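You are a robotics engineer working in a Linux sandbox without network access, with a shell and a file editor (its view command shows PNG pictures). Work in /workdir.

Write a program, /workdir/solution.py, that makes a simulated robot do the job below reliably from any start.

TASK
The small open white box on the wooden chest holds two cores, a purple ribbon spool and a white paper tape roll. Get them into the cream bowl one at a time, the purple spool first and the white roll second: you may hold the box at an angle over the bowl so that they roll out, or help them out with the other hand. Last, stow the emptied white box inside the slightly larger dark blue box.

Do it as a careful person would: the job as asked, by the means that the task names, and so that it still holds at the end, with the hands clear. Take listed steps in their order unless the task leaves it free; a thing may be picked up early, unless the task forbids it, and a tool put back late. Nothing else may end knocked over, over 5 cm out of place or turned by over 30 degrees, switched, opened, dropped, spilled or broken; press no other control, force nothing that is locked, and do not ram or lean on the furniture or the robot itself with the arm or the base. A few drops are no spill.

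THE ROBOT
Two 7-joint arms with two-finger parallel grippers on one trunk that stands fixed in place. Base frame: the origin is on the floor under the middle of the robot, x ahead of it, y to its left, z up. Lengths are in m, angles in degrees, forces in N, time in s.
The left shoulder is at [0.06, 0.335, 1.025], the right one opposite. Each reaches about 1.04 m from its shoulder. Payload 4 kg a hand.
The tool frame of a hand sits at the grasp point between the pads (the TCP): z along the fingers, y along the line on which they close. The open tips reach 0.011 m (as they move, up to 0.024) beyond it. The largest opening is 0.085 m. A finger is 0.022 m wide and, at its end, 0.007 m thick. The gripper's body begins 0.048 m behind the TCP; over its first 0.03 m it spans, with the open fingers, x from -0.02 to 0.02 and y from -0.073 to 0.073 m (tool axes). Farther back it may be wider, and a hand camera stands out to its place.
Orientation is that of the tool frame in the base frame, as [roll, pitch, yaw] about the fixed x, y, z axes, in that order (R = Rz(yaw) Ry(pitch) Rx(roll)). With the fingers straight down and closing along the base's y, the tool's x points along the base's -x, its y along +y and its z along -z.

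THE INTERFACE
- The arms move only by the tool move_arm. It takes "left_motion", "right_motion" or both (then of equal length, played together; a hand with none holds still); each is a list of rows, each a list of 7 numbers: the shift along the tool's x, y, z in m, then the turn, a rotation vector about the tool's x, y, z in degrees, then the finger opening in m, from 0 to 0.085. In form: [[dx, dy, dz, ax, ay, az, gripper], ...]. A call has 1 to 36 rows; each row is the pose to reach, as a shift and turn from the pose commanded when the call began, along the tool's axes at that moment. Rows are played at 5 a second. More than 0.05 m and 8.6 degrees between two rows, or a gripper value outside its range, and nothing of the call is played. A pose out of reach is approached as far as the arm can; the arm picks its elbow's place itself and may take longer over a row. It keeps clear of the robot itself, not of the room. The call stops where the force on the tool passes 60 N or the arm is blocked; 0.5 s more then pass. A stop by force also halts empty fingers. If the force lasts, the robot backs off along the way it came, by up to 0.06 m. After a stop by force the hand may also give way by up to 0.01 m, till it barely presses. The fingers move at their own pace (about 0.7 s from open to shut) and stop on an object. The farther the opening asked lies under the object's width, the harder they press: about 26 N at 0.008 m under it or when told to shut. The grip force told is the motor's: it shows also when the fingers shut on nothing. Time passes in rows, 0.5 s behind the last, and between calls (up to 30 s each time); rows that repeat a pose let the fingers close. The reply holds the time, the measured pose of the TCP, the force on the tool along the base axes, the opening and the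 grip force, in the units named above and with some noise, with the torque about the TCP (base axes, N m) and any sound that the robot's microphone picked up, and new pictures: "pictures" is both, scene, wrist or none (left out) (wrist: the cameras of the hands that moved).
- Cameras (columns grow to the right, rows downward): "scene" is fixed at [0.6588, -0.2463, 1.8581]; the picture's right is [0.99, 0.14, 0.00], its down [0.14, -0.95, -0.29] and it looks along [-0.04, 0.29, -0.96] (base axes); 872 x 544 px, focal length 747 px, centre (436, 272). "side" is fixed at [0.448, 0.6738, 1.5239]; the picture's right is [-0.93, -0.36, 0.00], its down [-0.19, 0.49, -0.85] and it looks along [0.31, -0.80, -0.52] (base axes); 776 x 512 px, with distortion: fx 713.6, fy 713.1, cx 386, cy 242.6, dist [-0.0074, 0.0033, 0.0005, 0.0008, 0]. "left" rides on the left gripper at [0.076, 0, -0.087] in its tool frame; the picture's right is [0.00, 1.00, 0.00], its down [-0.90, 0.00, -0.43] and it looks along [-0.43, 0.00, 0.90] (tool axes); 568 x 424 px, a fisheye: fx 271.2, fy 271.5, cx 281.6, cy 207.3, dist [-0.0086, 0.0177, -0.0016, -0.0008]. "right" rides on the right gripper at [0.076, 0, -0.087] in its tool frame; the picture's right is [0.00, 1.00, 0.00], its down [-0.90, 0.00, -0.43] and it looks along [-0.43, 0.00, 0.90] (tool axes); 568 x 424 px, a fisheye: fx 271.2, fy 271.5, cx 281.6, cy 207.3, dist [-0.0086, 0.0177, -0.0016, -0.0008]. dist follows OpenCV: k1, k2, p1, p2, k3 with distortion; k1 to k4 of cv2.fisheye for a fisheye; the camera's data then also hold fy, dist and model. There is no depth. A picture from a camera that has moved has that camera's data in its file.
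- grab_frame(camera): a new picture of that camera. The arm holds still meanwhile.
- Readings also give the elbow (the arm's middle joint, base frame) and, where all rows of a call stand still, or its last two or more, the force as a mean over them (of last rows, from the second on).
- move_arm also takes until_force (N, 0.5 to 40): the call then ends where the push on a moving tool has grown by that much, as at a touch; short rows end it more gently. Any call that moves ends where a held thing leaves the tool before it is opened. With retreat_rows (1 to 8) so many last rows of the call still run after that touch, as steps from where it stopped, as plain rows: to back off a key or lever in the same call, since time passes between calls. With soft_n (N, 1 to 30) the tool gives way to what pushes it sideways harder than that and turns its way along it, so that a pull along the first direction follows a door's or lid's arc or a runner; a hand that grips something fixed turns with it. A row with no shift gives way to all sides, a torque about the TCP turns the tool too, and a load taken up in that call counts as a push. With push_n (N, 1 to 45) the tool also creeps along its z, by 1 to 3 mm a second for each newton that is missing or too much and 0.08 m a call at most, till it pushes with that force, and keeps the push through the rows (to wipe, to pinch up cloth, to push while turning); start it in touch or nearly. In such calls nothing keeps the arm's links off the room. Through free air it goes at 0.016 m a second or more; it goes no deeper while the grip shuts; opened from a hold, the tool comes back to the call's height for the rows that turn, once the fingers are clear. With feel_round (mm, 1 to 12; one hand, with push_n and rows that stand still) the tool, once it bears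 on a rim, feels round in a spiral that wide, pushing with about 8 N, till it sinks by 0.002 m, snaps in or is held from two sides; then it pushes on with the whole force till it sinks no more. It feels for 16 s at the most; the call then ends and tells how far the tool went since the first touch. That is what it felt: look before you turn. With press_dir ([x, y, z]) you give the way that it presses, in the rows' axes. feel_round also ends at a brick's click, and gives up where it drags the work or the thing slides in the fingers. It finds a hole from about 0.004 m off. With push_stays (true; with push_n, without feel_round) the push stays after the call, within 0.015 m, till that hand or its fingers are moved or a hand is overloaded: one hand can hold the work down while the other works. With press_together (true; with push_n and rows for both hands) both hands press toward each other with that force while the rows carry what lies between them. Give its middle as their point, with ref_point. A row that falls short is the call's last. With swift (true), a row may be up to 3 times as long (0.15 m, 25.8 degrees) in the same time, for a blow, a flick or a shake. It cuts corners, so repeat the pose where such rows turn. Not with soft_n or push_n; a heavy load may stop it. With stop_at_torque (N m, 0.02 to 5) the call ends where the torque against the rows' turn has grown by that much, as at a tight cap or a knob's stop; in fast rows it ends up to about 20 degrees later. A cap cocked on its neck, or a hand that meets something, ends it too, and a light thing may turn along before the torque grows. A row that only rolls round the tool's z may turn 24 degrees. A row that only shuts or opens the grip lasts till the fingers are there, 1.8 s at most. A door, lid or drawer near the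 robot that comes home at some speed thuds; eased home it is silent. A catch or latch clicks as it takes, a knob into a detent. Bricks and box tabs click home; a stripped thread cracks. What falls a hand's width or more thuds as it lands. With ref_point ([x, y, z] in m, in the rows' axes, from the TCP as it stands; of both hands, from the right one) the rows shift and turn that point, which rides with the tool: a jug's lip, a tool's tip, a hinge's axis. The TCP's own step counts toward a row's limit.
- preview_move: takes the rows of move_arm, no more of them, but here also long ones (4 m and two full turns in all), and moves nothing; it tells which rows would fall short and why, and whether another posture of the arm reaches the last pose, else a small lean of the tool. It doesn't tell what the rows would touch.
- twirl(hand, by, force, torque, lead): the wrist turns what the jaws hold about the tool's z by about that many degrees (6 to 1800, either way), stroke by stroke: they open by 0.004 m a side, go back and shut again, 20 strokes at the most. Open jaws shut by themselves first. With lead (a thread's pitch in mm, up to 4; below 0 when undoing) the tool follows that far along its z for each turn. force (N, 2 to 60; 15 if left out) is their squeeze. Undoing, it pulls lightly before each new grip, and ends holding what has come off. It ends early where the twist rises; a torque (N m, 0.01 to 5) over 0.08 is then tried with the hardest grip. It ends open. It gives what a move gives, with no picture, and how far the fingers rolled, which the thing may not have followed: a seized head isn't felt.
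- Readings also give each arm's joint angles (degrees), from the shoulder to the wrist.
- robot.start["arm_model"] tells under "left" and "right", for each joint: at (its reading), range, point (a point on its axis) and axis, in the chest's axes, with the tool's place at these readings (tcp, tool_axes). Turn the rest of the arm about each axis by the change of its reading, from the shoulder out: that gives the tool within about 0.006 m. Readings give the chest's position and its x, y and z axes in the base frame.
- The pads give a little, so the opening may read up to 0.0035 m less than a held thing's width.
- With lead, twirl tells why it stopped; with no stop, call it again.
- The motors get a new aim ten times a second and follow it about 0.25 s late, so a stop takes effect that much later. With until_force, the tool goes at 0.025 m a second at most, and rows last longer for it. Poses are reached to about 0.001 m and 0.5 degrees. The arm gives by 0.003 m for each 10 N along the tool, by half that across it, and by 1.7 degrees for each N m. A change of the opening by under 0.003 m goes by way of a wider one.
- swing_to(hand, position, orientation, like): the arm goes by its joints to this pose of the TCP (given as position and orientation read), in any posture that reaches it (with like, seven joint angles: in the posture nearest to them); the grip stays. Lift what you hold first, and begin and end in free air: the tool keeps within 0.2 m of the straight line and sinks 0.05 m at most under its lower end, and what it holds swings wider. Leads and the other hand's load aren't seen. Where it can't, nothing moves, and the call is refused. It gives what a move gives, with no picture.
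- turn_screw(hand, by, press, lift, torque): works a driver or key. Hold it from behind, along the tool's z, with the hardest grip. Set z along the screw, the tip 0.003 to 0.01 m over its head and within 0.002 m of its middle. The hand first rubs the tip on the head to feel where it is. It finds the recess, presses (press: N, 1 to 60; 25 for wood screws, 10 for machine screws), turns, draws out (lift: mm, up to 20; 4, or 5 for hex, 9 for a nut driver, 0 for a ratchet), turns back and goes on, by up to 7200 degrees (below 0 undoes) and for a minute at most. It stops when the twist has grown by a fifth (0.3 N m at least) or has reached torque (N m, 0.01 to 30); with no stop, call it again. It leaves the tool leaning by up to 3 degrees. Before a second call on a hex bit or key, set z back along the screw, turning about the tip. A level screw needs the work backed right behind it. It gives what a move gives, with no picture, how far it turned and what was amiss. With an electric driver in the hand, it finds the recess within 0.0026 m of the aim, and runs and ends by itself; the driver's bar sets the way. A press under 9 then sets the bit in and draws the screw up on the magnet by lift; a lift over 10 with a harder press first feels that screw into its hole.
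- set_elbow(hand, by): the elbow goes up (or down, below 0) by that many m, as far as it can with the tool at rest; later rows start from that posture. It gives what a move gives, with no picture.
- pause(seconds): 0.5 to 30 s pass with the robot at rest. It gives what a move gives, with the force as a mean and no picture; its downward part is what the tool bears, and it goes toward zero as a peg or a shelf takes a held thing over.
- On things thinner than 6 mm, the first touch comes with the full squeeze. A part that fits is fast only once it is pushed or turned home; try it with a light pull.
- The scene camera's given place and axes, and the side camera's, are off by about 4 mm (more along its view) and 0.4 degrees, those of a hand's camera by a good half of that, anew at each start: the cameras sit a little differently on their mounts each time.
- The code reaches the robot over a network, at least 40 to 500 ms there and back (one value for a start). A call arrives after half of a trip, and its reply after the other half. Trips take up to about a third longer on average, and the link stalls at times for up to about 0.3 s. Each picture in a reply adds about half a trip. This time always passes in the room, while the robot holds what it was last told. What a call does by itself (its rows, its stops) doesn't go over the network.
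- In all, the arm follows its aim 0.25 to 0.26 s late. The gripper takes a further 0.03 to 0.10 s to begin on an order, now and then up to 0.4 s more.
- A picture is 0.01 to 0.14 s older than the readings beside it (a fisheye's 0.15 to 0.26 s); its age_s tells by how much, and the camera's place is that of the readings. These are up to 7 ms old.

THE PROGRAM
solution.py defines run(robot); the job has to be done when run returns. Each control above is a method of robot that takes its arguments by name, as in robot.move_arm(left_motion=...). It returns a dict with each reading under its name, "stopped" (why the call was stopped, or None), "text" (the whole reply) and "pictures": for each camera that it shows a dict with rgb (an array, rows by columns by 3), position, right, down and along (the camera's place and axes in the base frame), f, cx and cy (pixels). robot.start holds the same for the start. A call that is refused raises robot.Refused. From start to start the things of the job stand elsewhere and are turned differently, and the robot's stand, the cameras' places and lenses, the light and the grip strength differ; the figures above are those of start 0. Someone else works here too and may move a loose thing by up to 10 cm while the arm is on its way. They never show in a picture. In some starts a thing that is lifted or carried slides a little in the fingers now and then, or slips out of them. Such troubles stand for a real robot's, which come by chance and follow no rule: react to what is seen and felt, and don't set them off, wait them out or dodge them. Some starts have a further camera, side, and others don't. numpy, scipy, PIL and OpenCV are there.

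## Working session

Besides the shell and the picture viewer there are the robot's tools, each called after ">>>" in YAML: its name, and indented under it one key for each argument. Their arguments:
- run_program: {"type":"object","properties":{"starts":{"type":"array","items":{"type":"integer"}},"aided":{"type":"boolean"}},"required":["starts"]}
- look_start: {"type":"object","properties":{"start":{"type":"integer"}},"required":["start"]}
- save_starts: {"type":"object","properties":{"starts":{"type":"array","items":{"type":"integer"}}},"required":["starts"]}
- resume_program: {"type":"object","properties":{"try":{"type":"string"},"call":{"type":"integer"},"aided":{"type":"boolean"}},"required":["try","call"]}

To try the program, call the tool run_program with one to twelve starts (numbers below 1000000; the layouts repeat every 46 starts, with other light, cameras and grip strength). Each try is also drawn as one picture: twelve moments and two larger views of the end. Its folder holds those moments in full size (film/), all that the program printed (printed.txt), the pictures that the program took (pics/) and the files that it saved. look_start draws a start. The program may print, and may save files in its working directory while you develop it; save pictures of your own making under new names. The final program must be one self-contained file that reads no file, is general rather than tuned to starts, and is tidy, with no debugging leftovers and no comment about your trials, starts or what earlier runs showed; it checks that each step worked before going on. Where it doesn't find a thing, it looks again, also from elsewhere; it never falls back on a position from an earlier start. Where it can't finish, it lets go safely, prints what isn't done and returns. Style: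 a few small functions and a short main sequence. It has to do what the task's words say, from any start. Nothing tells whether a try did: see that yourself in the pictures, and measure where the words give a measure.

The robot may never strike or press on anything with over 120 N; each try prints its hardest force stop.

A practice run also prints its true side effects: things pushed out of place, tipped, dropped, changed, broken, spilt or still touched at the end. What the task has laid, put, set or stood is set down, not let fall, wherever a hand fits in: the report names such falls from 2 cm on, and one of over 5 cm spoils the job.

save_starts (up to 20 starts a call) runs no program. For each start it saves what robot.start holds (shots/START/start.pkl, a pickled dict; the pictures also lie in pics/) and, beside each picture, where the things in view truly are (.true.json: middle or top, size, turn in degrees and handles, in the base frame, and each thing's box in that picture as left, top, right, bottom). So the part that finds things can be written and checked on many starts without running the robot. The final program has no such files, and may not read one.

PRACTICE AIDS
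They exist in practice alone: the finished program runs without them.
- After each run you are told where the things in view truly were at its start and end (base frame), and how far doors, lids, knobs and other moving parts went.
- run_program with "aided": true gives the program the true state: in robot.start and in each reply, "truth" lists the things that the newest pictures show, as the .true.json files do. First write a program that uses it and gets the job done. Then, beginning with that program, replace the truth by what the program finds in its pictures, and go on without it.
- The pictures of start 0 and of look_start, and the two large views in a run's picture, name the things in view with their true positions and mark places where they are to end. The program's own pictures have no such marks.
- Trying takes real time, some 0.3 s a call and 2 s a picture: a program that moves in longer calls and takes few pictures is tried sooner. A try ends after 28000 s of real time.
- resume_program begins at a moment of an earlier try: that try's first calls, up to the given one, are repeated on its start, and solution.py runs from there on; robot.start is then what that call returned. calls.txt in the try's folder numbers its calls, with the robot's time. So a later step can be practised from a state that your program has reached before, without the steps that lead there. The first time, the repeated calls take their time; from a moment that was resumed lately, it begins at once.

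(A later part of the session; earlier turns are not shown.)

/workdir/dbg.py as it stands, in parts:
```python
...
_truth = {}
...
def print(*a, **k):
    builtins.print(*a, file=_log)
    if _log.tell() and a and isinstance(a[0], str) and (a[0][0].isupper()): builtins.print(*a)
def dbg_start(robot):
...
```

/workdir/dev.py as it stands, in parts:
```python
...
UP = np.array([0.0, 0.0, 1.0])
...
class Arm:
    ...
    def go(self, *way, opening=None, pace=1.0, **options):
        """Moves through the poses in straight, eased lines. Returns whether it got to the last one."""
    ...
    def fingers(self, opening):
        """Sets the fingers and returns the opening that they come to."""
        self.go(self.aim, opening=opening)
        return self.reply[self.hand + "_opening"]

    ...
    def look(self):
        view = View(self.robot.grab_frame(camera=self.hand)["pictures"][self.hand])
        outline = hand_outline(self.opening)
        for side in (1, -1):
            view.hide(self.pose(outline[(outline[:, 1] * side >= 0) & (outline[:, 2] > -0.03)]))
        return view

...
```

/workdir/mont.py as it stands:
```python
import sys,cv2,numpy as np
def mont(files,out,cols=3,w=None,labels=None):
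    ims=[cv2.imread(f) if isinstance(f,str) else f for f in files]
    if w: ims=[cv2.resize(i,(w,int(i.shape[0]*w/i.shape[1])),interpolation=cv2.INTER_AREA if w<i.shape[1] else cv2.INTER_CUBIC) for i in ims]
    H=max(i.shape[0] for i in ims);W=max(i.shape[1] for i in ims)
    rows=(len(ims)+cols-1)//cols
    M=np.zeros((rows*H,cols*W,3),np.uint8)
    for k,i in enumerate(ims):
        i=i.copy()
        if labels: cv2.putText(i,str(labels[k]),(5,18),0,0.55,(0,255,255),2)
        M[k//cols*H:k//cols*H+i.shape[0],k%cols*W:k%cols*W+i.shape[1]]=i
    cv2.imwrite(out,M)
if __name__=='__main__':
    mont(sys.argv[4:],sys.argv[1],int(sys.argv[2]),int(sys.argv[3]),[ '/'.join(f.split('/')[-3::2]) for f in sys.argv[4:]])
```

```bash
cd /workdir; sed 's/; the commanded pose.*//' runs/008_start0/log.txt | sed -n '11,200p' | cut -c1-170 | head -88; echo; sed 's/; the commanded pose.*//' runs/008_start1/log.txt | tail -9
```

```text
mv#8 t31.8 l [0.668 0.107 0.98 ] e[ 0 -1  0] 0.4 F[0.0, -0.8, 0.2] o0.0226 g0.2 j4:64 
  fit#9 move_core purple spool v0.75 [0.667 0.127 0.88 ] tilt 0.0 yaw 0 err [0 0 0] tilt* 0
mv#10 t33.8 l [0.667 0.108 0.945] e[-1  0  0] 0.3 F[0.2, 0.2, 0.7] o0.0226 g0.0 j4:68 
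mv#11 t36.1 l [0.665 0.107 0.912] e[-3 -1  2] 0.3 F[0.1, 0.2, 0.4] o0.0226 g0.0 j4:72 4
mv#13 t37.9 l [0.665 0.107 0.912] e[-3 -1  2] 0.3 F[-0.9, 0.7, 0.6] o0.0084 g25.6 j4:72 
held 0.0084
mv#15 t39.7 l [0.667 0.107 0.95 ] e[-1 -1  0] 0.3 F[0.5, 0.0, 0.2] o0.0084 g26.2 j4:68 
mv#17 t41.5 l [0.666 0.108 1.009] e[-2  0  1] 0.3 F[-0.4, 0.0, 0.2] o0.0084 g25.5 j4:61 
mv#18 t44.8 l [ 0.604 -0.106  1.014] e[ 1 -2  1] 0.3 F[-0.2, -1.2, -1.2] o0.0084 g25.9 j4:51 
  fit#19 move_core bowl v0.38 [ 0.6   -0.077  0.888] tilt 0.0 yaw 0 err [1 0 0] tilt* 0
mv#20 t47.0 l [ 0.602 -0.106  0.946] e[-1 -1  1] 0.4 F[0.0, 0.3, -0.6] o0.0084 g25.9 j4:60 
mv#21 t49.4 l [ 0.603 -0.106  0.912] e[ 0 -1  1] 0.3 F[0.2, -0.3, 0.4] o0.0084 g25.4 j4:63 2.5 stopped in row 4 (left hand): the force on the tool changed by as much as w
mv#22 t50.9 l [ 0.603 -0.106  0.912] e[0 0 0] 0.0 F[-0.4, -0.3, 0.7] o0.0193 g0.0 j4:63 
mv#23 t52.5 l [ 0.602 -0.107  0.984] e[ 0 -1  2] 0.0 F[-0.1, -1.1, -1.2] o0.0193 g0.1 j4:55 
mv#24 t54.6 l [ 0.582 -0.065  1.017] e[ 0 -1  0] 0.2 F[-0.5, -0.7, 0.1] o0.0851 g0.0 j4:66 
  fit#25 find bowl v0.47 [ 0.599 -0.077  0.888] tilt 0.0 yaw 0 err [0 0 0] tilt* 0
  fit#25 move_core purple spool v0.55 [ 0.625 -0.097  0.884] tilt 19.2 yaw 2 err [ 6 -6  4] tilt* 0
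mv#26 t57.8 l [0.619 0.106 1.028] e[ 0 -1  0] 0.2 F[0.3, -0.3, 0.1] o0.0851 g0.1 j4:77 
  fit#27 find white box v0.50 [0.64  0.097 0.894] tilt 0.0 yaw 0 err [ 0 -3 -1] tilt* 0 yawerr 0.2
  fit#27 move_core white roll v0.81 [0.618 0.077 0.872] tilt 0.0 yaw 0 err [ 0 -1  1] tilt* 0
pinch (np.float64(0.002327717340632773), 10, 30, 1)
mv#28 t61.5 l [0.614 0.1   0.965] e[0 1 0] 0.2 F[-0.3, -0.5, 0.3] o0.0287 g0.0 j4:70 
  fit#29 move_core white roll v0.73 [0.619 0.077 0.872] tilt 0.0 yaw 0 err [ 1 -1  1] tilt* 0
mv#30 t63.5 l [0.614 0.099 0.93 ] e[ 0  0 -1] 0.2 F[0.3, -0.4, 0.0] o0.0287 g0.1 j4:74 
mv#31 t65.8 l [0.615 0.099 0.896] e[0 0 0] 0.2 F[0.3, 0.5, 0.7] o0.0287 g0.1 j4:77 4
mv#33 t67.6 l [0.614 0.098 0.896] e[0 0 0] 0.2 F[1.6, -0.5, 0.6] o0.0126 g26.0 j4:76 
held 0.0126
mv#35 t69.4 l [0.615 0.098 0.936] e[ 1 -1  0] 0.2 F[-0.3, 0.0, -0.4] o0.0126 g25.1 j4:73 
mv#37 t71.2 l [0.614 0.099 0.995] e[-1  0  1] 0.2 F[0.2, -0.6, 0.4] o0.0126 g25.8 j4:66 
mv#38 t73.9 l [ 0.589 -0.043  0.997] e[0 0 1] 0.1 F[-0.3, 0.2, 0.0] o0.0126 g25.6 j4:54 
  fit#39 move_core bowl v0.40 [ 0.6   -0.079  0.888] tilt 0.0 yaw 0 err [ 1 -2  0] tilt* 0
mv#40 t76.1 l [ 0.588 -0.042  0.928] e[-1  1 -1] 0.2 F[-0.8, 0.3, -0.9] o0.0126 g26.3 j4:63 
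mv#41 t78.5 l [ 0.59  -0.042  0.896] e[0 1 1] 0.1 F[0.1, -0.5, -0.2] o0.0126 g26.4 j4:66 2.5 stopped in row 4 (left hand): the force on the tool changed by as much as was
mv#42 t79.9 l [ 0.59  -0.042  0.896] e[0 0 0] 0.0 F[0.0, -0.2, 0.2] o0.0265 g0.0 j4:66 
mv#43 t81.7 l [ 0.589 -0.044  0.966] e[-1 -1  0] 0.0 F[-0.7, -0.5, 0.8] o0.0265 g0.0 j4:59 
mv#44 t83.8 l [ 0.581 -0.063  1.017] e[-1  1  0] 0.1 F[-0.1, 0.9, 0.6] o0.0852 g0.0 j4:67 
  fit#45 find bowl v0.49 [ 0.6   -0.072  0.888] tilt 0.0 yaw 0 err [ 0 -1  0] tilt* 0
  fit#45 move_core white roll v0.79 [ 0.578 -0.054  0.871] tilt 4.8 yaw 0 err [-1  3 -1] tilt* 0
mv#46 t88.1 l [ 0.796 -0.015  1.095] e[ 0  0 -2] 0.1 F[0.2, 0.6, 0.2] o0.0852 g0.1 j4:31 
mv#48 t90.1 l [ 0.768 -0.067  1.097] e[-1  1  0] 0.1 F[0.1, -0.2, 0.8] o0.0852 g0.0 j4:32 
  fit#49 find blue box v0.70 [ 0.838 -0.075  0.915] tilt 4.5 yaw 50 err [-1  1  4] tilt* 5 yawerr 0.7
stow ('right', 1, 25, -0.01, array([0.0169, 0.0122, 0.0005]), array([37., 31.]))
mv#50 t96.4 l [0.379 0.301 1.15 ] e[-1  0  0] 0.2 F[-1.0, 0.4, 0.2] o0.0852 g0.2 j4:102 
mv#51 t100.7 r [ 0.786 -0.06   1.102] e[ 1  2 -1] 0.3 F[-0.3, -0.7, -1.1] o0.0854 g0.1 j4:29 
mv#53 t102.5 r [ 0.804 -0.117  1.103] e[ 0  2 -1] 0.3 F[0.6, -0.1, -0.4] o0.0854 g0.1 j4:30 
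  fit#54 find blue box v0.70 [ 0.836 -0.071  0.912] tilt 5.2 yaw -41 err [-3  5  1] tilt* 5 yawerr 0.1
mv#55 t107.2 r [0.624 0.084 1.027] e[ 2  0 -1] 0.2 F[-0.8, -0.2, 0.2] o0.0854 g0.0 j4:51 
  fit#56 find white box v0.66 [0.638 0.102 0.894] tilt 0.0 yaw -0 err [-2  3 -1] tilt* 0 yawerr -0.1
stow ('right', 1, 25, 0, array([0.0142, 0.0122, 0.0005]), array([37., 31.]))
mv#57 t110.9 r [0.628 0.159 0.993] e[ 0 -1 -2] 0.2 F[-0.3, -0.4, -0.3] o0.0243 g0.0 j4:35 
  fit#58 stow white box v0.66 [0.64  0.102 0.894] tilt 0.0 yaw -0 err [ 0  3 -1] tilt* 0 yawerr -0.1
mv#59 t114.5 r [0.629 0.158 0.944] e[ 1 -2 -1] 0.2 F[-0.2, 0.6, 0.5] o0.0243 g0.1 j4:43 4
mv#60 t116.0 r [0.629 0.158 0.944] e[ 1 -2 -1] 0.2 F[0.8, 0.9, 0.5] o0.0027 g20.6 j4:43 
held 0.0027
mv#61 t118.3 r [0.629 0.16  1.096] e[1 0 1] 0.3 F[0.5, 0.5, 0.0] o0.0027 g20.7 j4:22 
  fit#62 stow white box v0.53 [0.642 0.11  1.045] tilt 4.4 yaw -1 err [-1  5  2] tilt* 5 yawerr -0.5
mv#63 t122.7 r [ 0.868 -0.136  1.095] e[-1 -3  1] 0.2 F[-0.2, -0.7, 0.2] o0.0027 g20.2 j4:22 
  fit#64 stow blue box v0.59 [ 0.834 -0.071  0.909] tilt 5.4 yaw 48 err [-5  5 -2] tilt* 5 yawerr -0.9
mv#65 t125.6 r [ 0.782 -0.054  1.072] e[3 0 0] 0.3 F[-0.3, 0.7, -0.7] o0.0027 g20.7 j4:27 
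  fit#66 stow white box v0.55 [ 0.832 -0.079  1.018] tilt 2.4 yaw 49 err [-2  3  0] tilt* 3 yawerr -0.6
  fit#66 stow blue box v0.34 [ 0.833 -0.075  0.912] tilt 5.2 yaw 49 err [-6  1  1] tilt* 5 yawerr -0.3
mv#67 t129.9 r [ 0.78  -0.052  1.016] e[ 0 -2 -1] 0.2 F[-0.1, 0.0, -0.7] o0.0027 g20.4 j4:46 3
mv#69 t132.8 r [ 0.79  -0.054  0.976] e[-1  0  0] 0.1 F[-0.3, 0.2, 0.1] o0.0027 g20.2 j4:40 3
mv#71 t134.3 r [ 0.79  -0.055  0.975] e[-1  0  0] 0.1 F[-1.0, -0.7, -0.6] o0.0099 g0.0 j4:40 
mv#73 t136.7 r [ 0.791 -0.057  1.066] e[ 0 -2  1] 0.3 F[0.8, 0.6, -0.3] o0.0099 g0.0 j4:22 
mv#74 t139.0 r [ 0.784 -0.059  1.102] e[0 0 1] 0.2 F[-0.5, 0.6, -0.3] o0.085 g0.1 j4:31 
mv#76 t140.8 r [ 0.804 -0.115  1.101] e[1 1 0] 0.2 F[0.9, -0.6, -0.1] o0.085 g0.1 j4:30 
  fit#77 find blue box v0.29 [ 0.823 -0.077  0.905] tilt 7.4 yaw 47 err [-13   0  -7] tilt* 7 yawerr 1.2
mv#78 t144.2 r [ 0.786 -0.059  1.101] e[2 0 0] 0.2 F[0.3, -0.4, -0.4] o0.085 g0.1 j4:30 
mv#80 t146.2 r [ 0.804 -0.117  1.099] e[ 1 -1 -2] 0.2 F[0.2, 0.4, 0.3] o0.085 g0.1 j4:31 
  fit#81 find blue box v0.30 [ 0.82  -0.077  0.894] tilt 6.6 yaw -43 err [-16   0 -18] tilt* 7 yawerr 1.1
mv#82 t149.7 r [ 0.784 -0.06   1.099] e[ 1  0 -2] 0.2 F[1.3, -0.2, 0.6] o0.085 g0.0 j4:31 
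mv#84 t151.5 r [ 0.805 -0.117  1.1  ] e[ 2 -1 -1] 0.2 F[-0.9, 0.3, 0.1] o0.085 g0.1 j4:30 
  fit#85 find blue box v0.30 [ 0.82  -0.074  0.907] tilt 9.5 yaw 48 err [-16   3  -5] tilt* 7 yawerr 2.4
mv#86 t154.7 r [ 0.784 -0.06   1.101] e[ 1 -1  0] 0.1 F[0.6, 0.3, 0.2] o0.085 g0.0 j4:31 
mv#88 t156.5 r [ 0.804 -0.118  1.102] e[ 1 -2  0] 0.2 F[-0.6, 0.2, 0.3] o0.085 g0.1 j4:30 
  fit#89 find blue box v0.31 [ 0.821 -0.078  0.896] tilt 6.9 yaw -43 err [-15  -1 -16] tilt* 7 yawerr 1.0

stow ('left', -1, 30, -0.01, array([0.016 , 0.0118, 0.0004]), array([22.,  4.]))
mv#52 t103.7 l [0.62  0.04  0.994] e[0 0 0] 0.2 F[-0.5, 0.9, 0.2] o0.0243 g0.0 j4:84 
  fit#53 stow white box v0.61 [0.642 0.101 0.894] tilt 0.0 yaw -0 err [ 2  1 -1] tilt* 0 yawerr -0.0
mv#54 t107.6 l [0.62  0.041 0.945] e[0 1 1] 0.2 F[0.9, -0.5, -0.1] o0.0243 g0.1 j4:88 4
mv#55 t109.3 l [0.62  0.041 0.945] e[0 1 1] 0.2 F[0.6, -0.4, -0.1] o0.0029 g31.2 j4:88 
held 0.0029
mv#56 t111.5 l [0.62  0.042 1.09 ] e[-1  1  0] 0.2 F[0.1, 0.9, 0.6] o0.0001 g27.6 j4:72 
  fit#57 stow white box v0.25 [0.658 0.069 1.033] tilt 10.3 yaw -29 err [ 52  12 139] tilt* 0 yawerr -38.7
mv#58 t113.3 l [0.62  0.042 1.09 ] e[-241  -78   -6] 10.0 F[-0.9, 0.0, 0.8] o0.0001 g27.4 j4:72  stopped in row 1 (left hand): the held thing left the tool
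```

View /workdir/runs/008_start0/film.png

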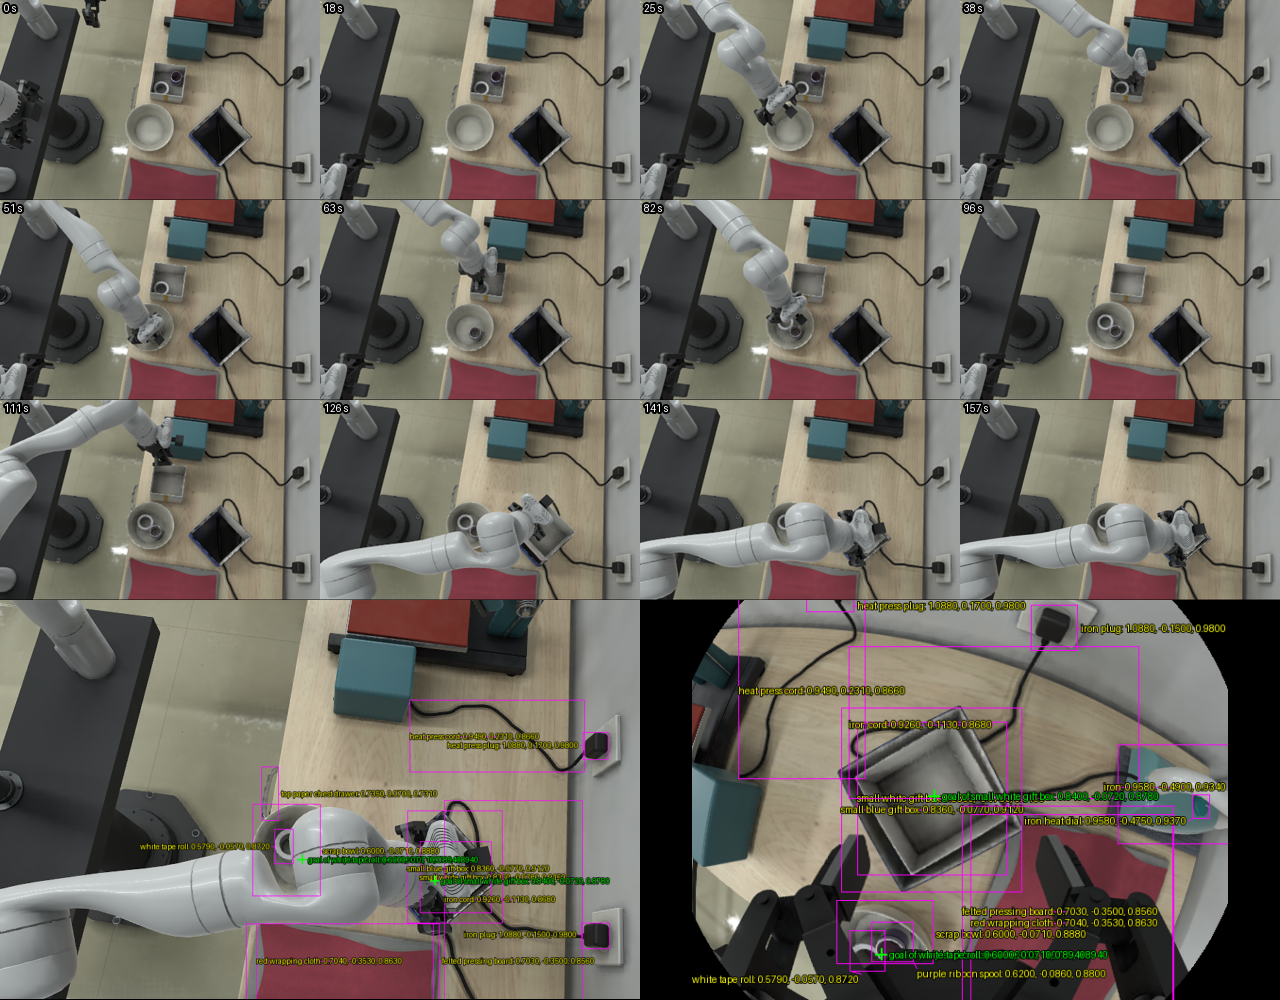

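```bash
cd /workdir; cat dev.py dbg.py > solution.py; cat >> solution.py <<'E'

def run(robot):
    dbg_start(robot)
    arm = Arm(robot, "left"); arm.opening = 0
    def tell():
        arm.look(); t=_truth["small white gift box"]; print(t["centre"], t["yaw"], t["tilt"])
    tell()
    for i in range(7):
        arm.go(arm.aim + UP * 0.02); tell()
    for i in range(3):
        robot.pause(seconds=5); tell()
E
```

```text
(no output)
```

>>> resume_program:
  try: "008_start1"
  call: 55
  aided: true

```text
start 1: the program ran to its end; ended at 142 s after 21 calls; force stops 0; side effects: none; picture: runs/009_start1/film.png
truly, at the start (base frame, m): purple ribbon spool middle [0.667, 0.127, 0.88], turned 180.0 degrees; scrap bowl middle [0.64, -0.09, 0.888], turned 180.0 degrees; white tape roll middle [0.618, 0.078, 0.872], turned 180.0 degrees; small white gift box middle [0.64, 0.1, 0.894], turned 180.0 degrees; small blue gift box middle [0.848, 0.041, 0.907], turned 156.0 degrees; heat press power key middle [0.618, 0.3, 0.88], slid to -0.0 (shut 0.0, open 0.002)
truly, at the end (base frame, m): purple ribbon spool middle [0.664, -0.108, 0.88], turned 122.0 degrees; scrap bowl middle [0.64, -0.091, 0.888], turned 179.0 degrees; white tape roll middle [0.62, -0.075, 0.872], turned 150.0 degrees; small white gift box middle [0.623, 0.055, 0.894], turned -176.0 degrees; small blue gift box middle [0.848, 0.041, 0.907], turned 156.0 degrees; heat press power key middle [0.618, 0.3, 0.88], slid to -0.0 (shut 0.0, open 0.002); top paper chest drawer middle [0.735, 0.07, 0.731], slid to 0.0 (shut 0.0, open 0.453); iron cord middle [0.95, -0.11, 0.864]; red wrapping cloth middle [0.705, -0.352, 0.863], its own corners [[0.544, -0.185, 0.862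], [0.54, -0.49, 0.866], [0.846, -0.507, 0.864], [0.852, -0.202, 0.863]], 100% lying open; felted pressing board middle [0.703, -0.35, 0.856], turned -90.0 degrees; heat press cord middle [0.949, 0.231, 0.866]; heat press middle [0.788, 0.43, 0.945], turned -90.0 degrees
truly, parts that move: heat press power key slides from 0 (shut) to 2 (open) mm: -0 at the start, -0 to -0 on the way, -0 at the end; top paper chest drawer slides from 0 (shut) to 453 (open) mm: 0 at the start, 0 to 0 on the way, 0 at the end; second paper chest drawer slides from 0 (shut) to 453 (open) mm: 0 at the start, 0 to 0 on the way, 0 at the end; heat press lid turns from 0 (shut) to 55 (open) degrees: 54.9 at the start, 54.9 to 54.9 on the way, 54.9 at the end
```

```bash
cd /workdir/runs/009_start1; cut -c1-200 log.txt; python3 ../../mont.py ../../v/a.png 4 420 $(ls pics/*left.png | tail -11 | head -8)
```

```text
[0.64, 0.099, 0.894] -180.0 0
mv#2 t111.2 l [0.62  0.041 0.965] e[0 0 0] 0.1 F[-0.8, 1.0, -1.3] o0.0031 g31.1 j4:87 
[0.64, 0.099, 0.913] 180.0 0
mv#4 t113.0 l [0.62  0.04  0.985] e[ 0 -1 -1] 0.1 F[-0.2, 0.3, 0.0] o0.0031 g31.8 j4:85 
[0.64, 0.098, 0.933] 180.0 0
mv#6 t114.9 l [0.62  0.04  1.004] e[ 0 -1 -1] 0.1 F[0.5, 0.4, -0.3] o0.0031 g31.3 j4:83 
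[0.64, 0.098, 0.952] 180.0 0
mv#8 t116.8 l [0.62  0.041 1.025] e[-1 -1  0] 0.1 F[-0.1, -0.4, -0.2] o0.0031 g31.3 j4:80 
[0.639, 0.098, 0.973] 180.0 0
mv#10 t118.7 l [0.62  0.041 1.044] e[ 0  0 -1] 0.1 F[0.8, 0.0, -0.7] o0.0031 g31.2 j4:78 
[0.64, 0.099, 0.993] 180.0 0
mv#12 t120.5 l [0.62  0.041 1.065] e[0 0 0] 0.1 F[-0.7, -0.1, 0.5] o0.0031 g31.2 j4:75 
[0.64, 0.099, 1.013] 180.0 0
mv#14 t122.4 l [0.619 0.041 1.085] e[-1  0  0] 0.0 F[-1.4, 0.6, 0.2] o0.0 g27.5 j4:73 
[0.623, 0.055, 0.894] -176.0 0
[0.623, 0.055, 0.894] -176.0 0
[0.623, 0.055, 0.894] -176.0 0
[0.623, 0.055, 0.894] -176.0 0
```

View /workdir/v/a.png

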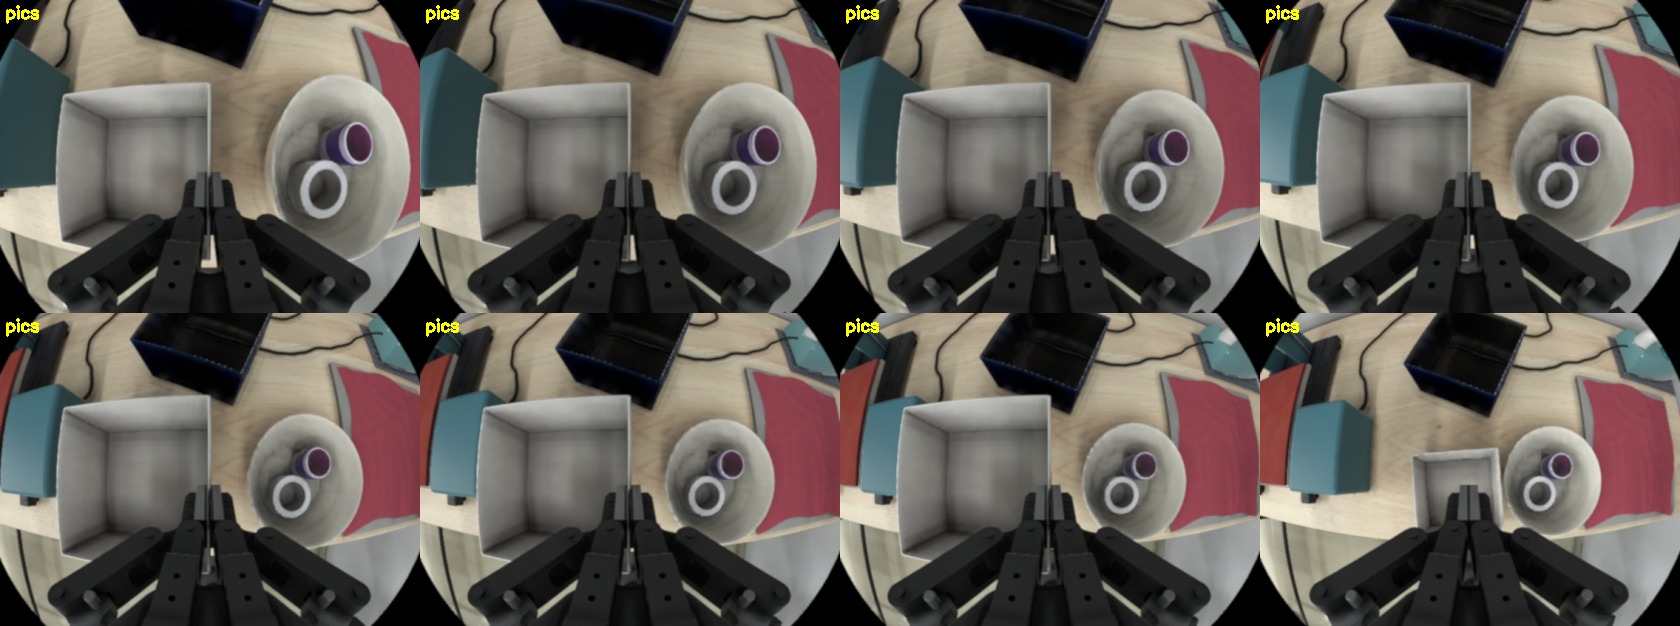

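```bash
cd /workdir; cat dev.py dbg.py > solution.py; cat >> solution.py <<'E'

def run(robot):
    dbg_start(robot)
    arm = Arm(robot, "left"); arm.opening = 0.024
    def tell():
        arm.look(); t=_truth["small white gift box"]; print(t["centre"], t["yaw"], t["tilt"])
    arm.go(arm.aim + [0.018, 0, -0.014], until_force=3); arm.fingers(0); tell()
    for i in range(4):
        arm.go(arm.aim + UP * 0.04); tell()
E
```

```text
(no output)
```

>>> resume_program:
  try: "008_start1"
  call: 54
  aided: true

```text
start 1: the program ran to its end; ended at 120 s after 11 calls; force stops 0; side effects: white box is still touched; picture: runs/010_start1/film.png
truly, at the start (base frame, m): purple ribbon spool middle [0.667, 0.127, 0.88], turned 180.0 degrees; scrap bowl middle [0.64, -0.09, 0.888], turned 180.0 degrees; white tape roll middle [0.618, 0.078, 0.872], turned 180.0 degrees; small white gift box middle [0.64, 0.1, 0.894], turned 180.0 degrees; small blue gift box middle [0.848, 0.041, 0.907], turned 156.0 degrees; heat press power key middle [0.618, 0.3, 0.88], slid to -0.0 (shut 0.0, open 0.002)
truly, at the end (base frame, m): purple ribbon spool middle [0.664, -0.105, 0.88], turned 121.0 degrees; scrap bowl middle [0.641, -0.085, 0.888], turned 179.0 degrees; white tape roll middle [0.62, -0.071, 0.872], turned 149.0 degrees; small white gift box middle [0.64, 0.098, 1.044], turned 180.0 degrees; small blue gift box middle [0.848, 0.041, 0.907], turned 156.0 degrees; heat press power key middle [0.618, 0.3, 0.88], slid to -0.0 (shut 0.0, open 0.002); top paper chest drawer middle [0.735, 0.07, 0.731], slid to 0.0 (shut 0.0, open 0.453); iron cord middle [0.95, -0.11, 0.864]; heat press cord middle [0.949, 0.231, 0.866]; red wrapping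 cloth middle [0.705, -0.352, 0.863], its own corners [[0.544, -0.185, 0.862], [0.54, -0.49, 0.866], [0.846, -0.507, 0.864], [0.852, -0.202, 0.863]], 100% lying open; felted pressing board middle [0.703, -0.35, 0.856], turned -90.0 degrees; heat press middle [0.788, 0.43, 0.945], turned -90.0 degrees
truly, parts that move: heat press power key slides from 0 (shut) to 2 (open) mm: -0 at the start, -0 to -0 on the way, -0 at the end; top paper chest drawer slides from 0 (shut) to 453 (open) mm: 0 at the start, 0 to 0 on the way, 0 at the end; second paper chest drawer slides from 0 (shut) to 453 (open) mm: 0 at the start, 0 to 0 on the way, 0 at the end; heat press lid turns from 0 (shut) to 55 (open) degrees: 54.9 at the start, 54.9 to 54.9 on the way, 54.9 at the end
```

```bash
cd /workdir; cut -c1-200 runs/010_start1/log.txt
```

```text
mv#1 t109.4 l [0.638 0.041 0.93 ] e[ 0 -1 -1] 0.1 F[-0.5, 0.5, -0.1] o0.0244 g0.0 j4:86 3
mv#2 t111.2 l [0.638 0.041 0.931] e[ 0 -1 -1] 0.0 F[0.8, -0.8, 0.1] o0.003 g30.9 j4:86 
[0.64, 0.099, 0.894] 180.0 0
mv#4 t113.3 l [0.639 0.04  0.97 ] e[ 0 -1 -1] 0.1 F[0.4, 0.0, -0.6] o0.003 g31.4 j4:83 
[0.64, 0.098, 0.933] -180.0 0
mv#6 t115.4 l [0.638 0.041 1.01 ] e[ 0 -1 -1] 0.1 F[-0.4, 0.1, -0.6] o0.003 g31.6 j4:79 
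[0.64, 0.098, 0.973] 180.0 0
mv#8 t117.4 l [0.638 0.042 1.051] e[ 0  0 -1] 0.1 F[0.5, 0.7, -0.1] o0.003 g31.3 j4:74 
[0.64, 0.099, 1.013] -180.0 0
mv#10 t119.5 l [0.638 0.04  1.09 ] e[ 0 -1 -1] 0.1 F[-0.4, 0.3, -0.3] o0.003 g31.3 j4:68 
[0.64, 0.098, 1.045] 180.0 0
```

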